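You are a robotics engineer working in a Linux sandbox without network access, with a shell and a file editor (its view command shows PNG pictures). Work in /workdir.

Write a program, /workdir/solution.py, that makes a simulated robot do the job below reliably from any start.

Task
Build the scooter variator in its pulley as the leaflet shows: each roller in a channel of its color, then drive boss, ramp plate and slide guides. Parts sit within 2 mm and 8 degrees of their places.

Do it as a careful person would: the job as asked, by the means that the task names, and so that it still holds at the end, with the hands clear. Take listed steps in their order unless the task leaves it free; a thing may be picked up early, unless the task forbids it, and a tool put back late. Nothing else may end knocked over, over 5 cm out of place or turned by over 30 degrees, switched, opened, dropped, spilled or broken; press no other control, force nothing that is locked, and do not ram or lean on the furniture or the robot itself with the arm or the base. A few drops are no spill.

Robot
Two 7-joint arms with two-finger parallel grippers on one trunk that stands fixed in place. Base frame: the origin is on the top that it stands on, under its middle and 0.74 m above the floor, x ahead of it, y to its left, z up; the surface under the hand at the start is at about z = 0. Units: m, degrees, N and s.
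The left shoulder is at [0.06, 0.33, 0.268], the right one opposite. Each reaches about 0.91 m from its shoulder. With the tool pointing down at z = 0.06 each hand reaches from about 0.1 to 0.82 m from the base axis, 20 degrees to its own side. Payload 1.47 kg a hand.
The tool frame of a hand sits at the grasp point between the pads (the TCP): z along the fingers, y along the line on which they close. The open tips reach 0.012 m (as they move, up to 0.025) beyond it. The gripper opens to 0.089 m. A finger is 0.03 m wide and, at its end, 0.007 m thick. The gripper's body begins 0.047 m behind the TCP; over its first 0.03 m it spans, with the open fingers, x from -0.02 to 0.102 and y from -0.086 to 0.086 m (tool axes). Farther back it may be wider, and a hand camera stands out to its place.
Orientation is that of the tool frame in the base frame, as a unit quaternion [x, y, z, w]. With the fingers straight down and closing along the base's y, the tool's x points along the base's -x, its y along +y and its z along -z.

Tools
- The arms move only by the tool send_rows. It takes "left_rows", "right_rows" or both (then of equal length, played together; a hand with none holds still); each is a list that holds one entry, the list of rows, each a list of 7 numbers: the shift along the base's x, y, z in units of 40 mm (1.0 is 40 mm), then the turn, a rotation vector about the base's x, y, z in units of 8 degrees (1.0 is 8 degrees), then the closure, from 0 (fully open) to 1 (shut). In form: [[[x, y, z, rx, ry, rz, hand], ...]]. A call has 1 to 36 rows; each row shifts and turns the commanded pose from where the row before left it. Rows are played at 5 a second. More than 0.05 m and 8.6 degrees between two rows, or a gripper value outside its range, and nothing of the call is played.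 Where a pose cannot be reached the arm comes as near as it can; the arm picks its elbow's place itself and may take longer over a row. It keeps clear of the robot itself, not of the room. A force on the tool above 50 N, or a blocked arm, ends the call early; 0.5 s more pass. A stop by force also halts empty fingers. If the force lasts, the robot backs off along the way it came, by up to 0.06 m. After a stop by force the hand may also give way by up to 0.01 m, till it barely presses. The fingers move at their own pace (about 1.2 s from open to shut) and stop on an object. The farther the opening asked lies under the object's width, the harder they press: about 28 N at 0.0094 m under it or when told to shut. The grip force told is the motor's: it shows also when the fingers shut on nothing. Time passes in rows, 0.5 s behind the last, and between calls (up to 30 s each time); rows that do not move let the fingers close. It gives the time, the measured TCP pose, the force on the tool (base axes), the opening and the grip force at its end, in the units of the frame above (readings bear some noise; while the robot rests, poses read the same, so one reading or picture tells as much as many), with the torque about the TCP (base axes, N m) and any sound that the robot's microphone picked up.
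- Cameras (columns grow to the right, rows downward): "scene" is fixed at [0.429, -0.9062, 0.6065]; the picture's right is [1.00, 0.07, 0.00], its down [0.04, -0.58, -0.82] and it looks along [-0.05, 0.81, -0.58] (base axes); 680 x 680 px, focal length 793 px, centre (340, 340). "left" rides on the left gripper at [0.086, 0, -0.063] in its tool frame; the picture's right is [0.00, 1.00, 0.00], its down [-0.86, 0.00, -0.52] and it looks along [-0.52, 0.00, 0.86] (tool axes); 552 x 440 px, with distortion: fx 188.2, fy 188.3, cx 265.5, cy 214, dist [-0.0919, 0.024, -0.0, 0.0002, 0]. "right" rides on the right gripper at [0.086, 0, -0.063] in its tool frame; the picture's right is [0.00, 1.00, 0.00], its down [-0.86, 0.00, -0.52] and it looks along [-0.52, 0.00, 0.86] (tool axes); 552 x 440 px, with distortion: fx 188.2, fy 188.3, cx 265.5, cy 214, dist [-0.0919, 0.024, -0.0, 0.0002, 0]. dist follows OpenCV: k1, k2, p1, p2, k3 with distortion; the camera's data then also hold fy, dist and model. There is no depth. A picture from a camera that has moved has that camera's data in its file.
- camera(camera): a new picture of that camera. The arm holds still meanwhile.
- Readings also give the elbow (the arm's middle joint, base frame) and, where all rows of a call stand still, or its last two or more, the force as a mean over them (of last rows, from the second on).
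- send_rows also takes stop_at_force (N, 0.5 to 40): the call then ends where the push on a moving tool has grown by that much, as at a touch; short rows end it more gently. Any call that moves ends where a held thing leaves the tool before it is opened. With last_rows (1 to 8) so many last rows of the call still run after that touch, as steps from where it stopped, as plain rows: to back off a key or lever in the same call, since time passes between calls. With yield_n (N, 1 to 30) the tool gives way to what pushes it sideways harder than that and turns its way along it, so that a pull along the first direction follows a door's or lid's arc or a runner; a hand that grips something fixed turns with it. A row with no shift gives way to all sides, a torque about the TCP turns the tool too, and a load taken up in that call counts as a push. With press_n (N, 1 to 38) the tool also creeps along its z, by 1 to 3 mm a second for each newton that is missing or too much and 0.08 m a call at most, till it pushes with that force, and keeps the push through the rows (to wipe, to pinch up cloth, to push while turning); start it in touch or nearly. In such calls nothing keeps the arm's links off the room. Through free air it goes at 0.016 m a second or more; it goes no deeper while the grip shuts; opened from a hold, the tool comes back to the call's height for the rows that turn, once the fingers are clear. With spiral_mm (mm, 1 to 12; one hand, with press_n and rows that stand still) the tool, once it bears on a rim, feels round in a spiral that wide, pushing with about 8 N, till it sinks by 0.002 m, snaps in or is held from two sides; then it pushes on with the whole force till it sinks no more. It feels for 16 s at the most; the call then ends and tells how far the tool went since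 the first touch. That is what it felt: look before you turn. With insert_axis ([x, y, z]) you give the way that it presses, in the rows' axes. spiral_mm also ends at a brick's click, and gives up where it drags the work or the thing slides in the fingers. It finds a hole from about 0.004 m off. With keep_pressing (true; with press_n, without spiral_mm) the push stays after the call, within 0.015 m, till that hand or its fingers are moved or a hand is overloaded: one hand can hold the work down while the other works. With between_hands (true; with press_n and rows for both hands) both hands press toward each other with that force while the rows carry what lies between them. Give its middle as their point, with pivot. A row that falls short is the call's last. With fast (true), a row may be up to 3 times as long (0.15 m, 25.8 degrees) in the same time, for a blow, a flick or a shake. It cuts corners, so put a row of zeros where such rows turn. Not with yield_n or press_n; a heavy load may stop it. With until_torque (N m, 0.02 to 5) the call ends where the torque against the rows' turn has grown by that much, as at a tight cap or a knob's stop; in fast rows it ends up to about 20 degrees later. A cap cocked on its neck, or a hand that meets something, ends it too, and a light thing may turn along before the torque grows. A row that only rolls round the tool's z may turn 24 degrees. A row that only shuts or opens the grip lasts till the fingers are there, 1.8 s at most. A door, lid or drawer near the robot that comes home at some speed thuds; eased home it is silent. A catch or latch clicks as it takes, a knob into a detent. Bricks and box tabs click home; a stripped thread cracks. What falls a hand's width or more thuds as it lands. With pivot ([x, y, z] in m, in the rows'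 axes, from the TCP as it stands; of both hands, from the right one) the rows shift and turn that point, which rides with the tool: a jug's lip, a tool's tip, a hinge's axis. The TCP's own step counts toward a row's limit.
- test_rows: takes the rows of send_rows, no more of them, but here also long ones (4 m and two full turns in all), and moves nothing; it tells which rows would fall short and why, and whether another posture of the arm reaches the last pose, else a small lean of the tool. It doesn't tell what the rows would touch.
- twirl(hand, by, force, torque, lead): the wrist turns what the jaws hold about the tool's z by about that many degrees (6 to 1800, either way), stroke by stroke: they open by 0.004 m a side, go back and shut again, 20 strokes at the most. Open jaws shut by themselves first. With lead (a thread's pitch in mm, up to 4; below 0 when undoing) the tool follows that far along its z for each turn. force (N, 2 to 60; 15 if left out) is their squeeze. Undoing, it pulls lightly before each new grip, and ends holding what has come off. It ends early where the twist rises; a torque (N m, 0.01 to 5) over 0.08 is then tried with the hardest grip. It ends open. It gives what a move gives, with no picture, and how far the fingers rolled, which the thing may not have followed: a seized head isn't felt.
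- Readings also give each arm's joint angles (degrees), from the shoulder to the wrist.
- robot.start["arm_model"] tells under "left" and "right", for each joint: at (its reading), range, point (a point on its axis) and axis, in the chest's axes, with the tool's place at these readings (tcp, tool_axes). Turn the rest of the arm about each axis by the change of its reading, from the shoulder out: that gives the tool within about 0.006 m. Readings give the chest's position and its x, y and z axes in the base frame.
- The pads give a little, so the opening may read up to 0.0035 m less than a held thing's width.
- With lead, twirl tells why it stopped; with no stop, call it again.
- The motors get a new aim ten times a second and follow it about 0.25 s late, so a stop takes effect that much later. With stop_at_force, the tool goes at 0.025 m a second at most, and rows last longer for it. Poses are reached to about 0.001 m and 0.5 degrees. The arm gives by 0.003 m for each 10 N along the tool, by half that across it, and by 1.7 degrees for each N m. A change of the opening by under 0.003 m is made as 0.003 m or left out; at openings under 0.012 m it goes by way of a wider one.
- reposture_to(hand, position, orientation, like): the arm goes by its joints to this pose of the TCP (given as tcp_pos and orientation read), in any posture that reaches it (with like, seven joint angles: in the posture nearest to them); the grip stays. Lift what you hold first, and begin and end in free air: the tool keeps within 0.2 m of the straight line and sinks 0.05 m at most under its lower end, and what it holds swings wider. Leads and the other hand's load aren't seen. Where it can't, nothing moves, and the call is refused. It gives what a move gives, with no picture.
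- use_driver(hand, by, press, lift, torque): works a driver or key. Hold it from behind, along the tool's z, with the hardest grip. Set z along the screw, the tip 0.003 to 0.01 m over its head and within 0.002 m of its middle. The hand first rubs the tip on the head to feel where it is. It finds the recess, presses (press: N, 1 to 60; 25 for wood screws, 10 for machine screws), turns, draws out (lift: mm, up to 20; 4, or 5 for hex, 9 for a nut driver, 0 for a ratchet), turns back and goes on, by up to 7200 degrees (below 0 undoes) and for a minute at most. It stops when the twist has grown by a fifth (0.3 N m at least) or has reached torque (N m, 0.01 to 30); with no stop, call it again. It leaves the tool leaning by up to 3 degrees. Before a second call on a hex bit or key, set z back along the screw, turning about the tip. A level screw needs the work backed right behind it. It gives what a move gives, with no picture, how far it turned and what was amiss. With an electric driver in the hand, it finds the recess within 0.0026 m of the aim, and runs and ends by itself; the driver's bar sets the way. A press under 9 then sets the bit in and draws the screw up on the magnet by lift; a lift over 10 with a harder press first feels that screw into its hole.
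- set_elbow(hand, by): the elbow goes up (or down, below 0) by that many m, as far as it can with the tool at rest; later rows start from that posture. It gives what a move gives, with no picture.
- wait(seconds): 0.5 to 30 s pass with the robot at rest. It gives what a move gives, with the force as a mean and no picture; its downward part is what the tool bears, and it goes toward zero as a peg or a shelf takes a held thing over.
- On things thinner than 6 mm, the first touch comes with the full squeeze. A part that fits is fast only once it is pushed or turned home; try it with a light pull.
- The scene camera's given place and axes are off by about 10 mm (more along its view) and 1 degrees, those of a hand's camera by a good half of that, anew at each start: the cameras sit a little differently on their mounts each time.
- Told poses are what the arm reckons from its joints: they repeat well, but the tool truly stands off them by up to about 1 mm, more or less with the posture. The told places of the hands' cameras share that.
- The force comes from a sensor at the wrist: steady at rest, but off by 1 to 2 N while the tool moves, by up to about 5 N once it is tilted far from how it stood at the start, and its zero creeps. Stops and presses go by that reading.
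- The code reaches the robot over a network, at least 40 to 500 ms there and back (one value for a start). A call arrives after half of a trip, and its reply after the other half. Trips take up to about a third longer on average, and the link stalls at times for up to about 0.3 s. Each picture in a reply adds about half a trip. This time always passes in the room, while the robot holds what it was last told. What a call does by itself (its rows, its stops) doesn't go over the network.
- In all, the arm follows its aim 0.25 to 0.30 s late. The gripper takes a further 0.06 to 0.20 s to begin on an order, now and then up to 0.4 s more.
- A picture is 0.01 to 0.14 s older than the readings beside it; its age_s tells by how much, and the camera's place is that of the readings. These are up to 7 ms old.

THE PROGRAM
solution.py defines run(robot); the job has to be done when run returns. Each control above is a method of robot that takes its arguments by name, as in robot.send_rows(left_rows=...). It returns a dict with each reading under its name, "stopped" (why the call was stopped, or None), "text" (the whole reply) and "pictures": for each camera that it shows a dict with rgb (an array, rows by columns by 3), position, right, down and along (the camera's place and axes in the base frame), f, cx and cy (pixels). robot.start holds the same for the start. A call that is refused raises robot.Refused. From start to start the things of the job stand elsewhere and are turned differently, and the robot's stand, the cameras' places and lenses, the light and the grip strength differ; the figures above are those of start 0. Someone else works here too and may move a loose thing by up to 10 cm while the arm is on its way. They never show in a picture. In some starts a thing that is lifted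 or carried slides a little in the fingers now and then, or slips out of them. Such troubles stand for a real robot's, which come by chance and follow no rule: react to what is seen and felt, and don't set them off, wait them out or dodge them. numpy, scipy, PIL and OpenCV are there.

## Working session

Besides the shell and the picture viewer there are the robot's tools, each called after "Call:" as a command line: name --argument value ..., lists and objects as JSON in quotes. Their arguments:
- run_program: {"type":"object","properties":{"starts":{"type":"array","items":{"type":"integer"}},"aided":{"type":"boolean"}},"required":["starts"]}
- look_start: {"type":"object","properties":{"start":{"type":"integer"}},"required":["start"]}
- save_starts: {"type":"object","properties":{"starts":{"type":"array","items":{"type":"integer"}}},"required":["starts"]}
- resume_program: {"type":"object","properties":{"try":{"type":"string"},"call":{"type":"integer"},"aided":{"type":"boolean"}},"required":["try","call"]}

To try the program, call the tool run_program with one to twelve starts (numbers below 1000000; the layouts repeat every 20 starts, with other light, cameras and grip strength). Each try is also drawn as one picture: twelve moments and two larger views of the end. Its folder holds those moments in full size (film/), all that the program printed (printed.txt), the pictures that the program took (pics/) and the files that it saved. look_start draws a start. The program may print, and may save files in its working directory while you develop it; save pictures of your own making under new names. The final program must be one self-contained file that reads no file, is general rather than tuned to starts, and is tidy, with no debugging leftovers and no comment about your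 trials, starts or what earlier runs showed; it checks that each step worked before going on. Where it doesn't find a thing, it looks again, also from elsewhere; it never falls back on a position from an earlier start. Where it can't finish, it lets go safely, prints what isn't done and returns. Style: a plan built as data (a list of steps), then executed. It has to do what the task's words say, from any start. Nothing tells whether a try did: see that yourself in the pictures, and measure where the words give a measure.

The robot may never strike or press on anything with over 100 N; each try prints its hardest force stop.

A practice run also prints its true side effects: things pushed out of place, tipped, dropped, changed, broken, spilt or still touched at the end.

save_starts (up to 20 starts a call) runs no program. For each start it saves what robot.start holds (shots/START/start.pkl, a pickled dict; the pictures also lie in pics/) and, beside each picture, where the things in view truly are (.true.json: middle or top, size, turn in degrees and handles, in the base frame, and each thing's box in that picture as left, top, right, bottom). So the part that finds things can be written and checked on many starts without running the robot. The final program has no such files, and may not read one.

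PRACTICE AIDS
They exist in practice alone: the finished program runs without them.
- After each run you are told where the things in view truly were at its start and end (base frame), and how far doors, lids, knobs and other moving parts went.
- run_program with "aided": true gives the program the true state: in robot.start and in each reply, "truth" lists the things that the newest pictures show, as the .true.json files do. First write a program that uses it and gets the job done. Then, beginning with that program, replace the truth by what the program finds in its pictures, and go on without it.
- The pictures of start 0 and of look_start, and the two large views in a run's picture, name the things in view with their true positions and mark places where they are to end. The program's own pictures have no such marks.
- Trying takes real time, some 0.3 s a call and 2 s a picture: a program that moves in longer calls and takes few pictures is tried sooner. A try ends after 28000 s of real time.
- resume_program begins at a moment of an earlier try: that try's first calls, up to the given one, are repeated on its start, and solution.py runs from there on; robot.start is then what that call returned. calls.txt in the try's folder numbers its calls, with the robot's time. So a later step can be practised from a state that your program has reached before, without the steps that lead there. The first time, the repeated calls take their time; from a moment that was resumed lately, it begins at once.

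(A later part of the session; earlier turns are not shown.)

Call:
run_program --starts '[176,187,199,193,182,183,191,180]' --aided true

```text
start 176: the program ran to its end; ended at 856 s after 583 calls; force stops 0; side effects: none; picture: runs/080_start176/film.png
truly, at the start (base frame, m): red roller middle [0.114, -0.082, 0.02], turned -66.0 degrees; yellow roller middle [0.136, -0.129, 0.02], turned -66.0 degrees; red roller middle [0.157, -0.177, 0.02], turned -66.0 degrees; yellow roller middle [0.164, -0.06, 0.02], turned -66.0 degrees; red roller middle [0.185, -0.107, 0.02], turned -66.0 degrees; yellow roller middle [0.206, -0.155, 0.02], turned -66.0 degrees; drive boss middle [0.488, -0.675, 0.025], turned -176.0 degrees; ramp plate middle [0.489, -0.41, 0.01], turned 128.0 degrees; slide guide middle [0.217, -0.38, 0.008], turned 33.0 degrees; slide guide middle [0.633, -0.332, 0.008], turned 172.0 degrees; slide guide middle [0.633, -0.465, 0.008], turned -128.0 degrees; leaflet middle [0.461, -0.1, 0.133], turned -48.0 degrees; variator pulley middle [0.357, -0.279, 0.035], turned -45.0 degrees; roller rest middle [0.161, -0.119, 0.007], turned -66.0 degrees
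truly, at the end (base frame, m): red roller middle [0.328, -0.276, 0.036], turned 176.0 degrees; yellow roller middle [0.386, -0.281, 0.036], turned -4.0 degrees; red roller middle [0.369, -0.305, 0.036], turned 116.0 degrees; yellow roller middle [0.344, -0.253, 0.036], turned 116.0 degrees; red roller middle [0.373, -0.256, 0.042], turned -43.0 degrees; yellow roller middle [0.341, -0.303, 0.036], turned 56.0 degrees; drive boss middle [0.488, -0.675, 0.025], turned -176.0 degrees; ramp plate middle [0.489, -0.41, 0.01], turned 128.0 degrees; slide guide middle [0.217, -0.38, 0.008], turned 33.0 degrees; slide guide middle [0.633, -0.332, 0.008], turned 172.0 degrees; slide guide middle [0.633, -0.465, 0.008], turned -128.0 degrees; leaflet middle [0.461, -0.1, 0.133], turned -48.0 degrees
The variator is built.

start 187: the program ran to its end; ended at 1343 s after 1013 calls; force stops 0; side effects: none; picture: runs/080_start187/film.png
truly, at the start (base frame, m): red roller middle [0.46, 0.454, 0.02], turned -103.0 degrees; yellow roller middle [0.448, 0.403, 0.02], turned -103.0 degrees; red roller middle [0.436, 0.353, 0.02], turned -103.0 degrees; yellow roller middle [0.512, 0.441, 0.02], turned -103.0 degrees; red roller middle [0.5, 0.391, 0.02], turned -103.0 degrees; yellow roller middle [0.488, 0.34, 0.02], turned -103.0 degrees; drive boss middle [0.115, -0.122, 0.025], turned -38.0 degrees; ramp plate middle [0.29, 0.049, 0.01], turned 109.0 degrees; slide guide middle [0.169, -0.053, 0.008], turned 8.0 degrees; slide guide middle [0.165, 0.142, 0.008], turned 131.0 degrees; slide guide middle [0.164, 0.19, 0.008], turned -104.0 degrees; leaflet middle [0.491, -0.054, 0.133], turned -133.0 degrees; variator pulley middle [0.357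, 0.209, 0.035], turned -135.0 degrees; roller rest middle [0.474, 0.396, 0.007], turned -103.0 degrees
truly, at the end (base frame, m): red roller middle [0.337, 0.229, 0.036], turned 135.0 degrees; yellow roller middle [0.33, 0.2, 0.036], turned -164.0 degrees; red roller middle [0.35, 0.18, 0.036], turned 75.0 degrees; yellow roller middle [0.368, 0.18, 0.045], turned -9.0 degrees; red roller middle [0.385, 0.216, 0.036], turned 15.0 degrees; yellow roller middle [0.488, 0.34, 0.02], turned -103.0 degrees; drive boss middle [0.115, -0.122, 0.025], turned -38.0 degrees; ramp plate middle [0.29, 0.049, 0.01], turned 109.0 degrees; slide guide middle [0.169, -0.053, 0.008], turned 8.0 degrees; slide guide middle [0.165, 0.142, 0.008], turned 131.0 degrees; slide guide middle [0.164, 0.19, 0.008], turned -104.0 degrees; leaflet middle [0.491, -0.054, 0.133], turned -133.0 degrees
Not done: yellow roller at 180 degrees, yellow roller at 300 degrees

start 199: the program ran to its end; ended at 594 s after 437 calls; force stops 0; side effects: none; picture: runs/080_start199/film.png
truly, at the start (base frame, m): red roller middle [0.552, 0.34, 0.02], turned -159.0 degrees; yellow roller middle [0.503, 0.322, 0.02], turned -159.0 degrees; red roller middle [0.455, 0.303, 0.02], turned -159.0 degrees; yellow roller middle [0.571, 0.29, 0.02], turned -159.0 degrees; red roller middle [0.523, 0.271, 0.02], turned -159.0 degrees; yellow roller middle [0.474, 0.253, 0.02], turned -159.0 degrees; drive boss middle [0.243, -0.056, 0.025], turned 83.0 degrees; ramp plate middle [0.248, 0.099, 0.01], turned 37.0 degrees; slide guide middle [0.044, 0.11, 0.008], turned 164.0 degrees; slide guide middle [0.422, 0.11, 0.008], turned 81.0 degrees; slide guide middle [0.148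, -0.014, 0.008], turned 168.0 degrees; variator pulley middle [0.357, 0.209, 0.035], turned -135.0 degrees; roller rest middle [0.512, 0.296, 0.007], turned -159.0 degrees; leaflet middle [0.64, 0.069, 0.133], turned -136.0 degrees
truly, at the end (base frame, m): red roller middle [0.386, 0.201, 0.036], turned 164.0 degrees; yellow roller middle [0.365, 0.181, 0.036], turned -76.0 degrees; red roller middle [0.35, 0.237, 0.036], turned 104.0 degrees; yellow roller middle [0.33, 0.217, 0.036], turned 164.0 degrees; red roller middle [0.337, 0.189, 0.036], turned -136.0 degrees; yellow roller middle [0.378, 0.229, 0.036], turned -135.0 degrees; drive boss middle [0.243, -0.056, 0.025], turned 83.0 degrees; ramp plate middle [0.248, 0.099, 0.01], turned 37.0 degrees; slide guide middle [0.044, 0.11, 0.008], turned 164.0 degrees; slide guide middle [0.422, 0.11, 0.008], turned 81.0 degrees; slide guide middle [0.148, -0.014, 0.008], turned 168.0 degrees; belt cleaner can middle [0.255, -0.467, 0.095], turned -121.0 degrees
The variator is built.

start 193: the program ran to its end; ended at 1249 s after 683 calls; force stops 0; side effects: none; picture: runs/080_start193/film.png
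truly, at the start (base frame, m): red roller middle [0.072, -0.144, 0.02], turned -53.0 degrees; yellow roller middle [0.104, -0.185, 0.02], turned -53.0 degrees; red roller middle [0.135, -0.226, 0.02], turned -53.0 degrees; yellow roller middle [0.115, -0.111, 0.02], turned -53.0 degrees; red roller middle [0.147, -0.152, 0.02], turned -53.0 degrees; yellow roller middle [0.178, -0.194, 0.02], turned -53.0 degrees; drive boss middle [0.526, -0.246, 0.025], turned -26.0 degrees; ramp plate middle [0.522, -0.407, 0.01], turned -7.0 degrees; slide guide middle [0.489, -0.522, 0.008], turned -81.0 degrees; slide guide middle [0.275, -0.449, 0.008], turned 172.0 degrees; slide guide middle [0.328, -0.574, 0.008], turned -160.0 degrees; leaflet middle [0.614, -0.107, 0.133], turned -50.0 degrees; variator pulley middle [0.357, -0.279, 0.035], turned -45.0 degrees; roller rest middle [0.126, -0.169, 0.007], turned -53.0 degrees
truly, at the end (base frame, m): red roller middle [0.334, -0.295, 0.036], turned -147.0 degrees; yellow roller middle [0.382, -0.263, 0.036], turned 35.0 degrees; red roller middle [0.383, -0.293, 0.036], turned -27.0 degrees; yellow roller middle [0.332, -0.267, 0.036], turned -26.0 degrees; red roller middle [0.356, -0.251, 0.036], turned -87.0 degrees; yellow roller middle [0.359, -0.308, 0.036], turned -87.0 degrees; drive boss middle [0.526, -0.246, 0.025], turned -26.0 degrees; ramp plate middle [0.522, -0.407, 0.01], turned -7.0 degrees; slide guide middle [0.489, -0.522, 0.008], turned -81.0 degrees; slide guide middle [0.275, -0.449, 0.008], turned 172.0 degrees; slide guide middle [0.328, -0.574, 0.008], turned -160.0 degrees; leaflet middle [0.614, -0.107, 0.133], turned -50.0 degrees
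The variator is built.

start 182: the program ran to its end; ended at 1278 s after 898 calls; force stops 0; side effects: none; picture: runs/080_start182/film.png
truly, at the start (base frame, m): red roller middle [0.21, 0.414, 0.02], turned -79.0 degrees; yellow roller middle [0.22, 0.363, 0.02], turned -79.0 degrees; red roller middle [0.23, 0.312, 0.02], turned -79.0 degrees; yellow roller middle [0.263, 0.424, 0.02], turned -79.0 degrees; red roller middle [0.273, 0.373, 0.02], turned -79.0 degrees; yellow roller middle [0.283, 0.322, 0.02], turned -79.0 degrees; drive boss middle [0.23, -0.156, 0.025], turned 84.0 degrees; ramp plate middle [0.312, -0.039, 0.01], turned 153.0 degrees; slide guide middle [0.179, 0.133, 0.008], turned 66.0 degrees; slide guide middle [0.199, 0.043, 0.008], turned -18.0 degrees; slide guide middle [0.278, -0.251, 0.008], turned 161.0 degrees; variator pulley middle [0.305, 0.15, 0.035], turned -90.0 degrees; leaflet middle [0.596, 0.228, 0.133], turned -75.0 degrees
truly, at the end (base frame, m): red roller middle [0.21, 0.414, 0.02], turned -79.0 degrees; yellow roller middle [0.22, 0.363, 0.02], turned -79.0 degrees; red roller middle [0.23, 0.312, 0.02], turned -79.0 degrees; yellow roller middle [0.263, 0.424, 0.02], turned -79.0 degrees; red roller middle [0.315, 0.193, 0.037], turned -165.0 degrees; yellow roller middle [0.283, 0.322, 0.02], turned -79.0 degrees; drive boss middle [0.23, -0.156, 0.025], turned 84.0 degrees; ramp plate middle [0.312, -0.039, 0.01], turned 153.0 degrees; slide guide middle [0.179, 0.133, 0.008], turned 66.0 degrees; slide guide middle [0.199, 0.043, 0.008], turned -18.0 degrees; slide guide middle [0.278, -0.251, 0.008], turned 161.0 degrees
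Not done: red roller at 0 degrees, red roller at 120 degrees, red roller at 240 degrees, yellow roller at 60 degrees, yellow roller at 180 degrees, yellow roller at 300 degrees

start 183: the program ran to its end; ended at 1493 s after 821 calls; force stops 0; side effects: none; picture: runs/080_start183/film.png
truly, at the start (base frame, m): red roller middle [0.301, 0.407, 0.02], turned -124.0 degrees; yellow roller middle [0.272, 0.364, 0.02], turned -124.0 degrees; red roller middle [0.242, 0.321, 0.02], turned -124.0 degrees; yellow roller middle [0.346, 0.376, 0.02], turned -124.0 degrees; red roller middle [0.316, 0.333, 0.02], turned -124.0 degrees; yellow roller middle [0.287, 0.29, 0.02], turned -124.0 degrees; drive boss middle [0.137, 0.172, 0.025], turned -111.0 degrees; ramp plate middle [0.293, -0.032, 0.01], turned 76.0 degrees; slide guide middle [0.198, -0.203, 0.008], turned 44.0 degrees; slide guide middle [0.273, -0.13, 0.008], turned -86.0 degrees; slide guide middle [0.149, 0.089, 0.008], turned 92.0 degrees; leaflet middle [0.561, 0.18, 0.133], turned -108.0 degrees; roller rest middle [0.294, 0.348, 0.007], turned -124.0 degrees; variator pulley middle [0.255, 0.15, 0.035], turned -90.0 degrees
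truly, at the end (base frame, m): red roller middle [0.228, 0.161, 0.036], turned 156.0 degrees; yellow roller middle [0.272, 0.364, 0.02], turned -124.0 degrees; red roller middle [0.258, 0.121, 0.036], turned 96.0 degrees; yellow roller middle [0.251, 0.178, 0.036], turned 96.0 degrees; red roller middle [0.278, 0.166, 0.036], turned -144.0 degrees; yellow roller middle [0.236, 0.107, 0.038], turned -180.0 degrees; drive boss middle [0.137, 0.172, 0.025], turned -111.0 degrees; ramp plate middle [0.293, -0.032, 0.01], turned 76.0 degrees; slide guide middle [0.198, -0.203, 0.008], turned 44.0 degrees; slide guide middle [0.273, -0.13, 0.008], turned -86.0 degrees; slide guide middle [0.149, 0.089, 0.008], turned 92.0 degrees
Not done: yellow roller at 180 degrees, yellow roller at 300 degrees

start 191: the program ran to its end; ended at 1313 s after 936 calls; force stops 0; side effects: none; picture: runs/080_start191/film.png
truly, at the start (base frame, m): red roller middle [0.252, 0.398, 0.02], turned -63.0 degrees; yellow roller middle [0.275, 0.352, 0.02], turned -63.0 degrees; red roller middle [0.299, 0.306, 0.02], turned -63.0 degrees; yellow roller middle [0.3, 0.423, 0.02], turned -63.0 degrees; red roller middle [0.323, 0.376, 0.02], turned -63.0 degrees; yellow roller middle [0.347, 0.33, 0.02], turned -63.0 degrees; drive boss middle [0.099, -0.034, 0.025], turned -3.0 degrees; ramp plate middle [0.307, -0.105, 0.01], turned -23.0 degrees; slide guide middle [0.169, 0.038, 0.008], turned 47.0 degrees; slide guide middle [0.191, -0.176, 0.008], turned 177.0 degrees; slide guide middle [0.342, 0.112, 0.008], turned -127.0 degrees; leaflet middle [0.505, 0.051, 0.133], turned -88.0 degrees; variator pulley middle [0.205, 0.15, 0.035], turned -90.0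 degrees; roller rest middle [0.3, 0.364, 0.007], turned -63.0 degrees
truly, at the end (base frame, m): red roller middle [0.199, 0.178, 0.036], turned 101.0 degrees; yellow roller middle [0.21, 0.121, 0.036], turned 99.0 degrees; red roller middle [0.231, 0.14, 0.036], turned 160.0 degrees; yellow roller middle [0.226, 0.169, 0.036], turned -140.0 degrees; red roller middle [0.182, 0.131, 0.036], turned -140.0 degrees; yellow roller middle [0.177, 0.159, 0.036], turned -20.0 degrees; drive boss middle [0.099, -0.034, 0.025], turned -3.0 degrees; ramp plate middle [0.307, -0.105, 0.01], turned -23.0 degrees; slide guide middle [0.169, 0.038, 0.008], turned 47.0 degrees; slide guide middle [0.191, -0.176, 0.008], turned 177.0 degrees; slide guide middle [0.342, 0.112, 0.008], turned -127.0 degrees
The variator is built.

start 180: the program ran to its end; ended at 571 s after 382 calls; force stops 0; side effects: none; picture: runs/080_start180/film.png
truly, at the start (base frame, m): red roller middle [0.218, 0.021, 0.02], turned -48.0 degrees; yellow roller middle [0.253, -0.018, 0.02], turned -48.0 degrees; red roller middle [0.288, -0.056, 0.02], turned -48.0 degrees; yellow roller middle [0.258, 0.057, 0.02], turned -48.0 degrees; red roller middle [0.293, 0.019, 0.02], turned -48.0 degrees; yellow roller middle [0.328, -0.02, 0.02], turned -48.0 degrees; drive boss middle [0.48, -0.143, 0.025], turned 144.0 degrees; ramp plate middle [0.562, -0.293, 0.01], turned -159.0 degrees; slide guide middle [0.22, -0.14, 0.008], turned 153.0 degrees; slide guide middle [0.261, -0.301, 0.008], turned 139.0 degrees; slide guide middle [0.463, -0.434, 0.008], turned -175.0 degrees; leaflet middle [0.622, -0.009, 0.133], turned -44.0 degrees; variator pulley middle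 [0.357, -0.209, 0.035], turned -45.0 degrees; roller rest middle [0.273, 0.0, 0.007], turned -48.0 degrees
truly, at the end (base frame, m): red roller middle [0.38, -0.227, 0.036], turned 142.0 degrees; yellow roller middle [0.353, -0.238, 0.036], turned -99.0 degrees; red roller middle [0.362, -0.181, 0.036], turned -98.0 degrees; yellow roller middle [0.334, -0.192, 0.036], turned 142.0 degrees; red roller middle [0.331, -0.22, 0.036], turned -158.0 degrees; yellow roller middle [0.384, -0.198, 0.036], turned -158.0 degrees; drive boss middle [0.48, -0.143, 0.025], turned 144.0 degrees; ramp plate middle [0.562, -0.293, 0.01], turned -159.0 degrees; slide guide middle [0.22, -0.14, 0.008], turned 153.0 degrees; slide guide middle [0.261, -0.301, 0.008], turned 139.0 degrees
The variator is built.
```

```bash
cd /workdir; for s in 176 187 182 183; do echo == $s; grep -E "LANDED|TEST DROP|astray|scooped|stray grasp|gripped|: the|: no|Giving" runs/080_start$s/trace.txt | cut -c1-170 | awk '{k=$0} k!=p{print} {p=k}' | tail -42; done
```

```text
== 176
    astray red roller [29.6  0.3 41. ]
    scooped 0.0199 [0.6 0.7 1.3] [ 1.1 -0.3  2.9]
    astray red roller [31.4  0.2 41. ]
    stray grasp [24.3 -1.2 73.8] [258.   0.] 0.015 0.029 378
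    gripped 0.0 [1.5 1.8 3.6] [-2.3  0.6 11.8]
red roller at 0 degrees: the fingers missed the red roller
    gripped 0.0149 [ 0.  -0.2  0.5] [0.3 0.5 0.1]
    gripped 0.0151 [-0.7 -0.1 -0.7] [0.5 0.5 0.3]
    astray red roller [29.9  0.1 41. ]
    gripped 0.0149 [0.2 0.6 0.1] [0.4 0.5 0.4]
    TEST DROP? yellow roller at 180 degrees [-3. -8.] 9.0
    LANDED? r 29 a 61 z 37 tilt 90 yaw 60
    LANDED? r 34 a 154 z 48 tilt 80 yaw 104
    astray yellow roller [-35.   15.7  41. ]
    stray grasp [-27.9   5.2  73.9] [171.   0.] 0.015 0.029 67
    gripped 0.0161 [-0.2  0.  -0.8] [ 0.6 -1.5  1.2]
yellow roller at 180 degrees: the yellow roller has moved
    gripped 0.0149 [0.6 0.2 0.5] [0.6 0.1 0.3]
    TEST DROP? yellow roller at 300 degrees [ 9. -4.] 10.0
    LANDED? r 29 a 62 z 37 tilt 90 yaw 60
    LANDED? r 43 a -32 z 39 tilt 108 yaw 133
    astray red roller [28.8  0.2 41. ]
    astray yellow roller [ 35.8 -24.1  41. ]
    astray yellow roller [ 35.9 -22.9  41. ]
    stray grasp [ 36.7 -22.5  69.9] [181.   0.] 0.015 0.029 50
    gripped 0.0 [1.8 1.5 3.9] [1.  2.6 5.9]
yellow roller at 300 degrees: the fingers missed the yellow roller
    astray red roller [28.8  0.2 41. ]
    astray yellow roller [ 35.9 -24.3  41. ]
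    astray yellow roller [ 35.9 -22.9  41. ]
    stray grasp [ 34.4 -20.   67.4] [182. -12.] 0.015 0.022 8
    gripped 0.0 [2.8 2.4 8.4] [1.8 5.1 5.8]
yellow roller at 300 degrees: the fingers missed the yellow roller
    astray yellow roller [ 36.  -24.4  41. ]
    stray grasp [ 40.6 -25.4  67.3] [ 45. -12.] 0.02 0.034 33
    gripped 0.0 [0.3 0.5 6.1] [-1.3  1.3  7.8]
yellow roller at 180 degrees: the fingers missed the yellow roller
    astray yellow roller [ 36.4 -23.2  41. ]
    stray grasp [ 35.5 -22.2  66.3] [  0. -12.] 0.015 0.029 26
    gripped 0.0151 [ 0.1 -0.7  3. ] [ 0.7 -0.7  0.4]
    gripped 0.0149 [0.4 0.1 0.3] [ 0.3 -0.1  0.6]
    gripped 0.0151 [-0.5  0.6  0.5] [ 0.3 -0.4  0.5]
== 187
    scooped 0.0076 [-3.8 10.1  2. ] [-9.1 24.8 16.5]
yellow roller at 180 degrees: the fingers missed the yellow roller
    astray yellow roller [-31.6  17.   41. ]
    scooped 0.0191 [-6.8  4.4  1.6] [-14.2  10.5  15.7]
yellow roller at 300 degrees: the yellow roller slipped out of the fingers
    astray red roller [-18.2 -24.9  41. ]
    astray red roller [-10.2  28.2  41. ]
    astray red roller [30.4 -3.9 41. ]
    astray yellow roller [-26.7  18.4  41. ]
    astray yellow roller [18.8 24.6 41. ]
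    astray yellow roller [-27.3  15.1  41. ]
yellow roller at 300 degrees: the yellow roller is not where it was seen
    astray yellow roller [-27.3  15.1  41. ]
yellow roller at 300 degrees: the yellow roller is not where it was seen
    astray yellow roller [-27.3  15.1  41. ]
yellow roller at 180 degrees: the yellow roller is not where it was seen
    astray yellow roller [-30.5  14.6  41. ]
yellow roller at 180 degrees: the yellow roller is not where it was seen
    astray yellow roller [-30.4  14.4  41. ]
yellow roller at 180 degrees: the yellow roller is not where it was seen
    astray yellow roller [-30.3  14.6  41. ]
yellow roller at 300 degrees: the yellow roller is not where it was seen
    astray yellow roller [-30.4  14.6  41. ]
yellow roller at 300 degrees: the yellow roller is not where it was seen
    astray yellow roller [-27.3  15.   41. ]
yellow roller at 300 degrees: the yellow roller is not where it was seen
    astray yellow roller [-27.1  15.   41. ]
yellow roller at 180 degrees: the yellow roller is not where it was seen
    astray yellow roller [-27.1  15.   41. ]
yellow roller at 180 degrees: the yellow roller is not where it was seen
    astray yellow roller [-27.1  15.   41. ]
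yellow roller at 180 degrees: the yellow roller is not where it was seen
    astray yellow roller [-30.4  14.6  41. ]
yellow roller at 300 degrees: the yellow roller is not where it was seen
    astray yellow roller [-30.2  14.7  41. ]
yellow roller at 300 degrees: the yellow roller is not where it was seen
    astray yellow roller [-30.4  14.6  41. ]
yellow roller at 300 degrees: the yellow roller is not where it was seen
    astray yellow roller [-30.4  14.7  41. ]
yellow roller at 180 degrees: the yellow roller is not where it was seen
    astray yellow roller [-27.3  15.   41. ]
Giving up: the yellow roller at 180 degrees has failed 10 times
== 182
    gripped 0.0 [ 2.3 -2.1  2.5] [ 0.2 -1.3  8.5]
red roller at 0 degrees: the fingers missed the red roller
    astray red roller [ 39.9 -21.6  41. ]
    stray grasp [ 31.  -18.3  67. ] [224.   0.] 0.02 0.027 12
    [call 639 STOP] stopped in row 1 (left hand): the held thing left the tool; the commanded pose is now the measured one
    gripped 0.0 [ 3.3 -2.1  4.2] [-1.   0.   1.7]
red roller at 0 degrees: the fingers missed the red roller
    astray red roller [ 37.5 -21.2  41. ]
    stray grasp [ 31.8 -19.8  68.6] [ 45. -12.] 0.02 0.034 63
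    gripped 0.0 [ 1.2 -0.4  1.6] [-0.4 -0.6  3.5]
red roller at 0 degrees: the fingers missed the red roller
    astray red roller [ 38.2 -22.1  41. ]
    stray grasp [ 34.1 -18.7  64.2] [210.   0.] 0.02 0.027 49
    gripped 0.0 [0.1 0.7 5.9] [0.7 1.4 1.1]
red roller at 120 degrees: the fingers missed the red roller
    astray red roller [ 38.8 -21.5  41. ]
    stray grasp [ 39.  -21.2  65.6] [225. -12.] 0.02 0.034 62
    gripped 0.0 [-0.1 -0.2  6.5] [ 0.3  1.5 -0.2]
red roller at 120 degrees: the fingers missed the red roller
    astray red roller [ 39.7 -21.3  41. ]
    stray grasp [ 40.  -20.   66.6] [285. -22.] 0.02 0.034 68
    gripped 0.0 [-0.   1.7  4.7] [1.8 3.9 4.3]
red roller at 120 degrees: the fingers missed the red roller
    astray red roller [ 38.4 -21.2  41. ]
    stray grasp [ 32.9 -18.1  66.1] [45.  0.] 0.02 0.027 4
    gripped 0.0 [ 0.9 -0.   4.9] [ 0.2 -0.2  2.9]
red roller at 240 degrees: the fingers missed the red roller
    astray red roller [ 38.6 -21.8  41. ]
    stray grasp [ 37.1 -20.   69.6] [-139.   24.] 0.02 0.034 3
    [call 823 STOP] stopped in row 1 (left hand): the held thing left the tool; the commanded pose is now the measured one
    gripped 0.0 [ 0.6 -1.2  2.5] [-1.3 -0.4  1.9]
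red roller at 240 degrees: the fingers missed the red roller
    astray red roller [ 38.5 -21.4  41. ]
    stray grasp [ 32.8 -18.1  70.3] [ 60. -12.] 0.02 0.034 353
    gripped 0.0 [-0.4 -0.6 -0.4] [ 0.4 -0.5  2.5]
red roller at 240 degrees: the fingers missed the red roller
    astray red roller [ 39.8 -21.7  41. ]
    stray grasp [ 30.2 -17.4  67.1] [255.   0.] 0.02 0.034 10
    gripped 0.0 [ 1.  -0.1  3.6] [ 0.5 -0.6  2. ]
red roller at 0 degrees: the fingers missed the red roller
    astray red roller [ 37.5 -20.9  41. ]
Giving up: the red roller at 0 degrees has failed 10 times
== 183
    [call 552 STOP] stopped in row 4 (left hand): the held thing left the tool; the commanded pose is now the measured one
yellow roller at 300 degrees: the yellow roller slipped out of the fingers
    astray yellow roller [-39.1 -22.7  41. ]
    stray grasp [-39.8 -22.9  65.8] [-114.  -12.] 0.018 0.025 85
    gripped 0.0 [ 1.  -1.   6.7] [1.2 1.  6.4]
yellow roller at 300 degrees: the fingers missed the yellow roller
    astray yellow roller [-41.2 -23.6  41. ]
    stray grasp [-39.2 -22.6  70.3] [66. 24.] 0.018 0.032 26
    gripped 0.0172 [-0.4 -0.8 -0.4] [ 2.4 -0.1  0.3]
    [call 607 STOP] stopped in row 4 (left hand): the held thing left the tool; the commanded pose is now the measured one
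yellow roller at 300 degrees: the yellow roller slipped out of the fingers
    astray yellow roller [-39.3 -23.   41. ]
    stray grasp [-39.8 -22.7  66.8] [-114.  -12.] 0.018 0.032 73
    gripped 0.0 [ 1.2 -0.7  5.7] [-0.5 -0.4  6.6]
yellow roller at 180 degrees: the fingers missed the yellow roller
    astray yellow roller [-41.7 -23.9  41. ]
    stray grasp [-34.5 -19.7  70.4] [65. 36.] 0.018 0.032 38
    gripped 0.0168 [ 0.6 -0.1 -0.2] [ 1.3 -1.5  2.2]
    [call 663 STOP] stopped in row 4 (left hand): the held thing left the tool; the commanded pose is now the measured one
yellow roller at 180 degrees: the yellow roller slipped out of the fingers
    astray yellow roller [-39.3 -22.7  41. ]
    stray grasp [-39.6 -22.7  66.7] [-115.  -12.] 0.018 0.032 67
    gripped 0.0 [ 1.4 -0.6  5.7] [0.1 0.8 7.1]
yellow roller at 180 degrees: the fingers missed the yellow roller
    astray yellow roller [-41.4 -23.9  41. ]
    stray grasp [-39.1 -22.3  70.9] [66. 24.] 0.018 0.032 35
    gripped 0.0 [1.7 0.6 3. ] [-2.2  5.  14.5]
yellow roller at 300 degrees: the fingers missed the yellow roller
    astray yellow roller [-39.2 -22.8  41. ]
    stray grasp [-39.3 -22.4  66.4] [-113.  -12.] 0.018 0.025 54
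    gripped 0.0 [ 1.1 -0.5  6. ] [0.1 0.9 6.8]
yellow roller at 300 degrees: the fingers missed the yellow roller
    astray yellow roller [-41.6 -23.9  41. ]
    stray grasp [-39.4 -22.5  70.6] [67. 24.] 0.018 0.032 27
    gripped 0.0 [1.6 0.6 3.5] [-1.   3.3 12.1]
yellow roller at 300 degrees: the fingers missed the yellow roller
    astray yellow roller [-39.2 -22.7  41. ]
    stray grasp [-39.8 -22.7  65.9] [-113.  -12.] 0.018 0.025 91
    gripped 0.0 [ 1.  -0.6  6.3] [0.1 1.4 7.2]
yellow roller at 180 degrees: the fingers missed the yellow roller
    astray yellow roller [-41.9 -24.   41. ]
Giving up: the yellow roller at 180 degrees has failed 10 times
```

```bash
cd /workdir; cat src/50_checks.py
```

```text
# ---------------------------------------------------------------- checking the work
# seat is a frame on the pulley's axis, at the mat's height, with x towards the part's place.

PLATE_TOP, GUIDE_TOP = 0.054, 0.0637
SEATED_RADIUS = {"roller": 0.030, "guide": GUIDE_RADIUS}
# For a part on the pulley: the height at which it shows, its least width, the widest gap in its colour,
# and how far out it is looked for.
LUMPS = {"roller": (0.041, 0.0135, 0.006, 0.062), "plate": (0.056, 0.033, 0.0, 0.16),
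         "guide": (0.060, 0.0125, 0.004, 0.056)}


def share(view, material, points):
    """How much of these points, as far as they are seen, shows the material."""
    values = view.shows(material, points)
    return np.nansum(values) / max(np.isfinite(values).sum(), 1)


def covered(view, spot):
    return share(view, "gold", carry(pulley_frame(spot), ring(0.036, PLATE_TOP, 36))) > 0.6


def roller_sits(view, seat, kind):
    """Whether a roller lies at the foot of this channel, and between its walls."""
    angle, across = lattice(np.radians([-48, -25, 0, 25]), [-0.005, 0, 0.005]).T
    top = carry(seat, np.column_stack([0.030 + 0.01 * np.sin(angle), across, 0.036 + 0.01 * np.cos(angle)]))
    walls = carry(seat, lattice([0.026, 0.030, 0.034], [-0.0105, 0.0105], [0.040]))
    shares = [share(view, kind.material, points) for points in (top[:3], top[3:], walls)]
    if not (shares[0] < 0.2 or (shares[0] > 0.8 and shares[1] > 0.7 and shares[2] < 0.15)): print("    roller?", np.round(shares, 2))  # dbg
    return shares[0] > 0.3 and shares[1] > 0.58 and shares[2] < 0.3


def boss_sits(view, seat):
    """Whether the boss's bright end, with its dark hole, shows over the bore."""
    hole, end = (np.median(view.sample(view.colours[..., 1], carry(seat, ring(radius, 0.066, 16))))
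                 for radius in (0.003, 0.0078))
    if 0.8 < end / (3 * hole + 0.22) < 1.2: print("    boss?", hole, end)  # dbg
    return end > 3 * hole + 0.22


def plate_sits(view, spot):
    """Whether the plate's three notches lie round the fins."""
    plate, agreeing = fit_plate(view, pulley_frame(spot) @ frame(SEATS["plate"].turns[0], SEATS["plate"].origin))
    offsets = np.array(list(notch_offsets(spot, plate).values()))
    print("    plate sits", agreeing, (offsets * 1000).round(2).tolist())  # dbg
    return agreeing >= 35 and abs(offsets).max() < 0.002


def notch_taken(view, seat):
    """Whether something dark hides the plate beside this notch."""
    beside = lattice(GUIDE_RADIUS + span(0.004, 0.002), [-0.007, 0.007], [PLATE_TOP])
    return share(view, "dark", carry(seat, beside)) > 0.3


def guide_misses(view, seat):
    """How far a guide's top edges show from their places, where the plate is behind them."""
    rows = [((GUIDE_RADIUS + x, side * 0.0085, GUIDE_TOP), (0, -side, 0), (1, 0, 0))
            for side in (-1, 1) for x in (-0.005, -0.0035, -0.002)]
    edges = Edges.repeated(rows, [0])
    eye = carry(np.linalg.inv(seat), view.position)
    shows, pixels, _ = edges.find(view, seat, 5)
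    found = carry(np.linalg.inv(seat), view.at_height(pixels, seat[2, 3] + GUIDE_TOP))
    misses = np.where(shows, ((found - edges.points) * edges.outward).sum(1), 0.01)
    return np.median(misses[((eye - edges.points) * edges.outward).sum(1) > 0].reshape(-1, 3), axis=1)


def lumps(view, kind, spot):
    """The parts of this kind that show on the pulley, in their seats or not."""
    z, width, gap, radius = LUMPS[kind.shape]
    mask, cell = view.looks[kind.material] * view.clear, MM if kind is PLATE else MM / 2
    ticks = span(radius, cell)
    cells = carry(pulley_frame(spot), lattice(ticks, ticks, [z])).reshape(len(ticks), -1, 3)
    plan = np.uint8((view.sample(mask, cells) > 0.5) & (norm(cells[..., :2] - spot[:2]) < radius))
    if kind is RED:     # its brass core belongs to it
        plan |= filled(plan) & (view.sample(view.looks["gold"], cells) > 0.5)
    plan = cv2.morphologyEx(plan, cv2.MORPH_CLOSE, np.ones((int(gap / cell) | 1,) * 2))
    cv2.drawContours(plan, cv2.findContours(plan, cv2.RETR_EXTERNAL, cv2.CHAIN_APPROX_NONE)[0], -1, 1, -1)
    disc = cv2.getStructuringElement(cv2.MORPH_ELLIPSE, (int(width / cell) | 1,) * 2)
    count, labels = cv2.connectedComponents(cv2.morphologyEx(plan, cv2.MORPH_OPEN, disc))
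    for k in range(1, count):
        centre, nearest = cells[labels == k].mean(0), norm(cells[labels == k][:, :2] - spot[:2]).min()
        if nearest < 0.05 if kind is PLATE else 0.018 < norm(centre[:2] - spot[:2]) < radius - 0.005:
            yield Part(kind, centre, 0.0, astray=True)


def hidden_colours(view, spot):
    """An image that is 1 where the mat, a mark or a roller should show and does not, and -1 where one shows."""
    roller = 0.9 * corners(SHAPES["roller"][:1]) @ LYING.T + [SEATED_RADIUS["roller"], 0, 0.036]
    patches = [roller[roller[:, 2] > 0.038], lattice([0.0575, 0.0595], [-0.0055, 0.0055], [RIM_Z]),
               lattice([0.044, 0.051], [-0.004, 0.004], [0.032])]
    due = np.uint8(view.without(stand_outline(spot, RIM_Z)).clear)
    shows = np.clip(view.looks["red"] + view.looks["gold"] + due * view.looks["ground"], 0, 1)
    for patch, axes in itertools.product(patches, turn("z", range(0, 360, 60))):
        cv2.fillConvexPoly(due, cv2.convexHull(np.int32(view.project(carry(pulley_frame(spot), patch @ axes.T)))), 1)
    return np.float32(view.clear * (due * (1 - shows) - shows))


def boss_on_pulley(views, spot):
    """The frame of a boss that stands or lies on the filled pulley, found by what it hides; else None."""
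    hull = np.vstack([ring(radius, z, 12) for radius, z in ((0.0125, -0.025), (0.0145, 0.008), (0.0095, 0.025))])
    images = [cv2.resize(hidden_colours(view, spot), None, fx=0.5, fy=0.5, interpolation=cv2.INTER_AREA)
              for view in views]

    def axes(poses):
        return turn("z", poses[..., 3]) @ turn("x", poses[..., 4])

    def within(image, pixels):
        return image[cv2.fillConvexPoly(np.zeros(image.shape, np.uint8), cv2.convexHull(pixels), 1) > 0].sum()

    def evidence(poses):
        points = (poses[:, None, :3] + hull @ np.swapaxes(axes(poses), -1, -2)).clip([-1, -1, RIM_Z])
        return sum(np.array([within(image, pixels) for pixels in np.int32(view.project(points) / 2)])
                   for view, image in zip(views, images))

    xs, ys = (middle + span(0.056, 0.008) for middle in spot[:2])
    poses = np.vstack([[*spot[:2], 0.041, 0, 0], lattice(xs, ys, [0.071], [0], [0, 180]),
                       lattice(xs, ys, [0.06], range(0, 360, 30), [35, 60, 85])])
    for step in (0.004, 0.002, 0.002, 0.001):
        nudges = step * lattice(*[(-1, 0, 1)] * 5) * [1, 1, 0.5, 3000, 3000]
        poses = np.vstack([pose + nudges for pose in poses[np.argsort(-evidence(poses))[:int(2000 * step)]]])
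    scores = evidence(poses) / len(views)
    best = poses[scores.argmax()]
    print("    boss on pulley?", (carry(np.linalg.inv(pulley_frame(spot)), best[:3]) * 1000).round(1), best[3:].round(), round(scores.max()))  # dbg
    return frame(axes(best), best[:3]) @ frame(origin=-0.025 * UP) if scores.max() > 25 and best[2] > 0.048 else None
```

```bash
cd /workdir; cat dev/vw.py dev/checks.py dev/ld.py; cat dev/debug.py; grep -n "roller?\|LANDED\|astray\|^red\|^yellow" runs/080_start176/trace.txt | cut -c1-150
```

```text
import pickle,sys,cv2,numpy as np
def load(run,name='log.pkl'):
    import glob
    run=str(run); r,_,s=run.partition('.')
    return pickle.load(open(glob.glob(f'/workdir/runs/{int(r):03d}_start{s or "*"}/{name}')[0],'rb'))
def mont(ims,n,path='/tmp/a.png'):
    ims=list(ims)
    while len(ims)%n: ims.append(np.zeros_like(ims[0]))
    cv2.imwrite(path,np.vstack([np.hstack(ims[i:i+n]) for i in range(0,len(ims),n)])[:,:,::-1])
def crop(im,cx,cy,h,z,gamma=1):
    c=cv2.getRectSubPix(im,(2*h,2*h),(cx,cy))
    c=cv2.resize(c,None,fx=z,fy=z,interpolation=cv2.INTER_CUBIC)
    return (255*(c/255.)**gamma).astype(np.uint8)
exec(open('/workdir/dev/ld.py').read())
import os
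N=[];B=[];G=[];C=[];RO=[]
for d in sorted(glob.glob('/workdir/runs/0*')):
    n=int(d.split('/')[-1][:3])
    if n<int(sys.argv[1]) or not os.path.exists(d+'/log.pkl'): continue
    L=pickle.load(open(d+'/log.pkl','rb'))
    for i,l in enumerate(L[:-1]):
        if l['tag']!='review' or not l['truth']: continue
        v=mk(l); spot=L[i+1]['pulley']; F=np.linalg.inv(pulley_frame(spot))
        T=[(t['name'],carry(F,t['centre']),t) for t in l['truth']]
        plate=any(nm=='ramp plate' and norm(c[:2])<0.004 and c[2]<0.06 for nm,c,t in T)
        C.append((plate,share(v,"gold",carry(pulley_frame(spot),ring(0.036,PLATE_TOP,36))),d[-12:],i))
        if plate:
            for a in FINS:
                seat=pulley_frame(spot)@frame(turn('z',a)); pts=carry(seat,lattice(GUIDE_RADIUS + span(0.004, 0.002), [-0.007, 0.007], [PLATE_TOP]))
                there=any(nm=='slide guide' and norm((c-polar(GUIDE_RADIUS,a))[:2])<0.004 for nm,c,t in T)
                near=any(nm=='slide guide' and norm(c[:2])<0.07 and norm((c-polar(GUIDE_RADIUS,a))[:2])<0.03 for nm,c,t in T)
                if there or not near: N.append((there,share(v,'gold',pts),share(v,'dark',pts),d[-12:],i))
        elif not any(nm=='ramp plate' and norm(c[:2])<0.1 for nm,c,t in T):
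            there=any(nm=='drive boss' and norm(c[:2])<0.004 and c[2]<0.045 for nm,c,t in T)
            near=any(nm=='drive boss' and norm(c[:2])<0.07 for nm,c,t in T)
            hole, end = (np.median(v.sample(v.colours[..., 1], carry(pulley_frame(spot), ring(radius, 0.066, 16)))) for radius in (0.003, 0.0078))
            B.append((1 if there else 2 if near else 0,hole,end,end-2*hole,d[-12:],i))
q=(0,1,10,50,90,99,100)
for name,X,cols in (('notch gold,dark',N,(1,2)),('boss hole,end,diff',B,(1,2,3)),('covered',C,(1,))):
    for cls in sorted({x[0] for x in X}):
        Y=[x for x in X if x[0]==cls]
        for c in cols: print(name,cls,len(Y),np.percentile([y[c] for y in Y],q).round(2),min(Y,key=lambda y:y[c])[-2:],max(Y,key=lambda y:y[c])[-2:])
import glob,pickle,json,sys,time
import numpy as np
np.set_printoptions(suppress=True,linewidth=200)
exec(compile(''.join(open(f).read() for f in sorted(glob.glob('/workdir/src/*.py'))),'solution_src','exec'))
sys.path.insert(0,'/workdir/dev')
from vw import *
def truth(i):
    th={}
    for cam in ('scene','left','right'):
        for t in json.load(open(f'/workdir/shots/{i}/pics/000_{cam}.true.json'))['things']: th.setdefault((t['name'],tuple(t['centre'])),t)
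    return list(th.values())
def start(i): return pickle.load(open(f'/workdir/shots/{i}/start.pkl','rb'))
def mk(l): return View(l['pic'],l['mount'],l['tool'],l['w'])
def zoom(v,centre,h,z,gamma=.6):
    c=v.project(np.array(centre)); lo=np.round(c).astype(int)-h
    im=cv2.copyMakeBorder(v.picture['rgb'],200,200,200,200,0)[lo[1]+200:lo[1]+200+2*h,lo[0]+200:lo[0]+200+2*h]
    im=(255*(cv2.resize(im,None,fx=z,fy=z,interpolation=cv2.INTER_CUBIC)/255.)**gamma).astype(np.uint8)
    def line(pts,col=(0,255,255),closed=True):
        cv2.polylines(im,[np.int32(((v.project(np.array(pts))-lo+.5)*z-.5)*16)],closed,col,1,cv2.LINE_AA,4)
    return im,line
def outline(v,shape,where,h=25,z=8,gamma=.55,draw=True):
    im,line=zoom(v,carry(where,corners(shape)).mean(0),h,z,gamma)
    if draw:
        for s in shape: line(carry(where,s.upper)); line(carry(where,s.lower),(255,0,255))
    return im
# ======== development hooks ========
import pickle, traceback, inspect, base64, time as _time
np.set_printoptions(suppress=True, linewidth=200)
_LOG, _SHOP, _STATES, _CALLS, _LAST = [], [], {}, [0], {}
import builtins as _b
_TRACE = open('trace.txt', 'w')
def print(*a):
    _b.print(*a, file=_TRACE, flush=True)
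    t = ' '.join(map(str, a))
    if t.startswith(('The variator', 'Not done', 'CRASH')): _b.print(t[-400:])
class _Robot:
    def __init__(s, r): s._r = r; s.start = r.start; s.Refused = r.Refused
    def __getattr__(s, n):
        f = getattr(s._r, n)
        def g(**k):
            _CALLS[0] += 1; d = f(**k); _LAST['reply'] = d
            if d.get('stopped') and 'as much as was asked' not in d['stopped']: print('    [call %d STOP] %s' % (_CALLS[0], d['stopped'][:200]))
            if 'sound' in d['text'].lower() or 'click' in d['text'].lower(): print('    [sound]', [l for l in d['text'].split('\n') if 'sound' in l.lower() or 'click' in l.lower()])
            return d
        return g
_read = Hand.read
_ELB = []
def _logged_read(self, reply):
    try: _read(self, reply)
    finally:
        e = np.array(reply[self.side + '_elbow']); m = self.elbow(self.pose)
        _ELB.append((_CALLS[0], self.side, self.pose.copy(), e, m, np.array(reply[self.side + '_joint angles'])))
Hand.read = _logged_read
_look = Hand.look
def _logged_look(self):
    v = _look(self); reply = _LAST['reply']
    tags = [f.function for f in inspect.stack()[1:3]]
    _LOG.append(dict(tag=tags[tags[0] == 'look_at'], side=self.side, pic=v.picture, tool=self.tool, w=self.opening, mount=self.mount.copy(),
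                     load=None if self.load is None else (self.load.kind.name, self.load.where.copy()), truth=reply.get('truth'),
                     pulley=None if _SHOP[0].pulley is None else _SHOP[0].pulley.copy(), call=_CALLS[0], done=len(_SHOP[0].done)))
    note = ''
    T = reply.get('truth')
    if T and self.load is not None:
        pts = corners(self.load.kind.solids); mid = carry(self.tool @ self.load.where, (pts.min(0) + pts.max(0)) / 2)
        c = [t for t in T if t['name'] == self.load.kind.name]
        if c:
            t = min(c, key=lambda t: norm(t['centre'] - mid)); e = (t['centre'] - mid) @ self.tool[:3, :3] * 1000
            note += ' held %s tilt %s%s' % (e.round(1), t.get('tilt'), ' SLID' if norm(e) > 2.2 else '')
    if T and _LOG[-1]['tag'] in ('review',):
        P = [t for t in T if t['name'] == 'variator pulley']
        for t in T:
            if P and t['name'] in ('slide guide', 'ramp plate') and t['centre'][2] > 0.04:
                d = np.subtract(t['centre'], P[0]['centre'])
                note += ' %s r%.1f z%.0f tilt%d yaw%d;' % (t['name'][-5:], norm(d[:2]) * 1e3, t['centre'][2] * 1e3, t['tilt'], wrap(t['yaw'] - P[0]['yaw'] - 30 * (t['name'] == 'slide guide'), 120))
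    print('    [pic %d %s]' % (len(_LOG) - 1, _LOG[-1]['tag']) + note)
    return v
Hand.look = _logged_look
_init = Workshop.__init__
def _shop_init(self, robot):
    _SHOP.append(self); _init(self, robot)
Workshop.__init__ = _shop_init
def _reaches(self, poses):
    rows = self.rows(np.array(poses))
    t = self.robot.test_rows(**{f"{self.side}_rows": [rows]})["text"]
    ok = "every row is in reach" in t.lower()
    if not ok: print('    [unreach]', self.side, np.round(poses[-1], 3), len(rows), t[:200])
    return ok
Hand.reaches = _reaches
_attempt = Workshop.attempt
def _saving_attempt(s, step):
    if s.hand is not None:
        _STATES[_CALLS[0]] = dict(pulley=s.pulley.copy(), done=[PLAN.index(d) for d in s.done], room=dict(s.room.__dict__), bare=np.packbits(s.bare),
            parts=[(KINDS.index(p.kind), p.position, p.doubt, p.where, p.astray) for p in s.parts], hand=s.hands.index(s.hand),
            hands=[(h.mount, h.calibrated, h.closure) for h in s.hands])
    import resource; print('    [state at call %d, cpu %.0f, rss %d]' % (_CALLS[0], _time.process_time(), resource.getrusage(0).ru_maxrss >> 10))
    return _attempt(s, step)
Workshop.attempt = _saving_attempt
def _restore(s, blob):
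    d = pickle.loads(base64.b64decode(blob))
    s.pulley = d['pulley']; s.done = {PLAN[i] for i in d['done']}; s.room = Room(np.zeros(3)); s.room.__dict__.update(d['room'])
    s.bare = np.unpackbits(d['bare'])[:s.bare.size].reshape(s.bare.shape) > 0
    s.parts = [Part(KINDS[k], *rest) for k, *rest in d['parts']]; s.hand = s.hands[d['hand']]
    for h, (m, c, cl) in zip(s.hands, d['hands']): h.mount, h.calibrated, h.closure = m, c, cl
_run = run
def run(robot):
    try:
        _run(_Robot(robot))
    except Exception:
        print('CRASH', traceback.format_exc())
    finally:
        print('[calls %d]' % _CALLS[0])
        pickle.dump(_ELB, open('elbow.pkl', 'wb')); pickle.dump(_LOG, open('log.pkl', 'wb')); pickle.dump(_STATES, open('states.pkl', 'wb'))
4:red roller at 0 degrees
25:    LANDED? r 29 a 1 z 42 tilt 97 yaw -102
26:red roller at 0 degrees: test drop
32:red roller at 120 degrees
50:    roller? [1.   1.   0.28]
51:red roller at 240 degrees
66:    LANDED? r 30 a 118 z 37 tilt 90 yaw 120
67:    LANDED? r 36 a 177 z 43 tilt 139 yaw 38
68:    LANDED? r 29 a 2 z 43 tilt 97 yaw -102
69:red roller at 240 degrees: test drop
73:    roller? [1.   1.   0.39]
74:    astray red roller [-36.5   1.2  41. ]
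75:    astray red roller [31.3  0.2 41. ]
78:    roller? [1.   1.   0.33]
79:    astray red roller [-36.4   1.9  41. ]
80:    astray red roller [29.6  0.3 41. ]
81:red roller at 0 degrees
93:    roller? [1.   1.   0.22]
96:    roller? [1.   1.   0.31]
97:    astray red roller [31.4  0.2 41. ]
98:red roller at 0 degrees
108:red roller at 0 degrees: the fingers missed the red roller
114:red roller at 240 degrees
132:    roller? [1.   1.   0.17]
133:yellow roller at 60 degrees
151:    roller? [1.   1.   0.32]
152:    astray red roller [29.9  0.1 41. ]
155:    roller? [1.  1.  0.3]
156:yellow roller at 180 degrees
171:    LANDED? r 29 a 61 z 37 tilt 90 yaw 60
172:    LANDED? r 34 a 154 z 48 tilt 80 yaw 104
173:yellow roller at 180 degrees: test drop
177:    astray yellow roller [-35.   15.7  41. ]
178:yellow roller at 180 degrees
191:    roller? [1.   1.   0.19]
192:yellow roller at 180 degrees
204:yellow roller at 180 degrees: the yellow roller has moved
208:yellow roller at 300 degrees
223:    LANDED? r 29 a 62 z 37 tilt 90 yaw 60
224:    LANDED? r 43 a -32 z 39 tilt 108 yaw 133
225:yellow roller at 300 degrees: test drop
229:    roller? [1.   1.   0.34]
230:    astray red roller [28.8  0.2 41. ]
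231:    astray yellow roller [ 35.8 -24.1  41. ]
234:    astray yellow roller [ 35.9 -22.9  41. ]
235:yellow roller at 300 degrees
245:yellow roller at 300 degrees: the fingers missed the yellow roller
249:    roller? [1.   1.   0.38]
250:    astray red roller [28.8  0.2 41. ]
251:    astray yellow roller [ 35.9 -24.3  41. ]
254:    roller? [1.   1.   0.28]
255:    astray yellow roller [ 35.9 -22.9  41. ]
256:yellow roller at 300 degrees
266:yellow roller at 300 degrees: the fingers missed the yellow roller
270:    astray yellow roller [ 36.  -24.4  41. ]
271:yellow roller at 180 degrees
281:yellow roller at 180 degrees: the fingers missed the yellow roller
285:    astray yellow roller [ 36.4 -23.2  41. ]
286:yellow roller at 180 degrees
305:    roller? [1.   1.   0.16]
306:yellow roller at 180 degrees
324:yellow roller at 300 degrees
342:    roller? [1.   1.   0.24]
```

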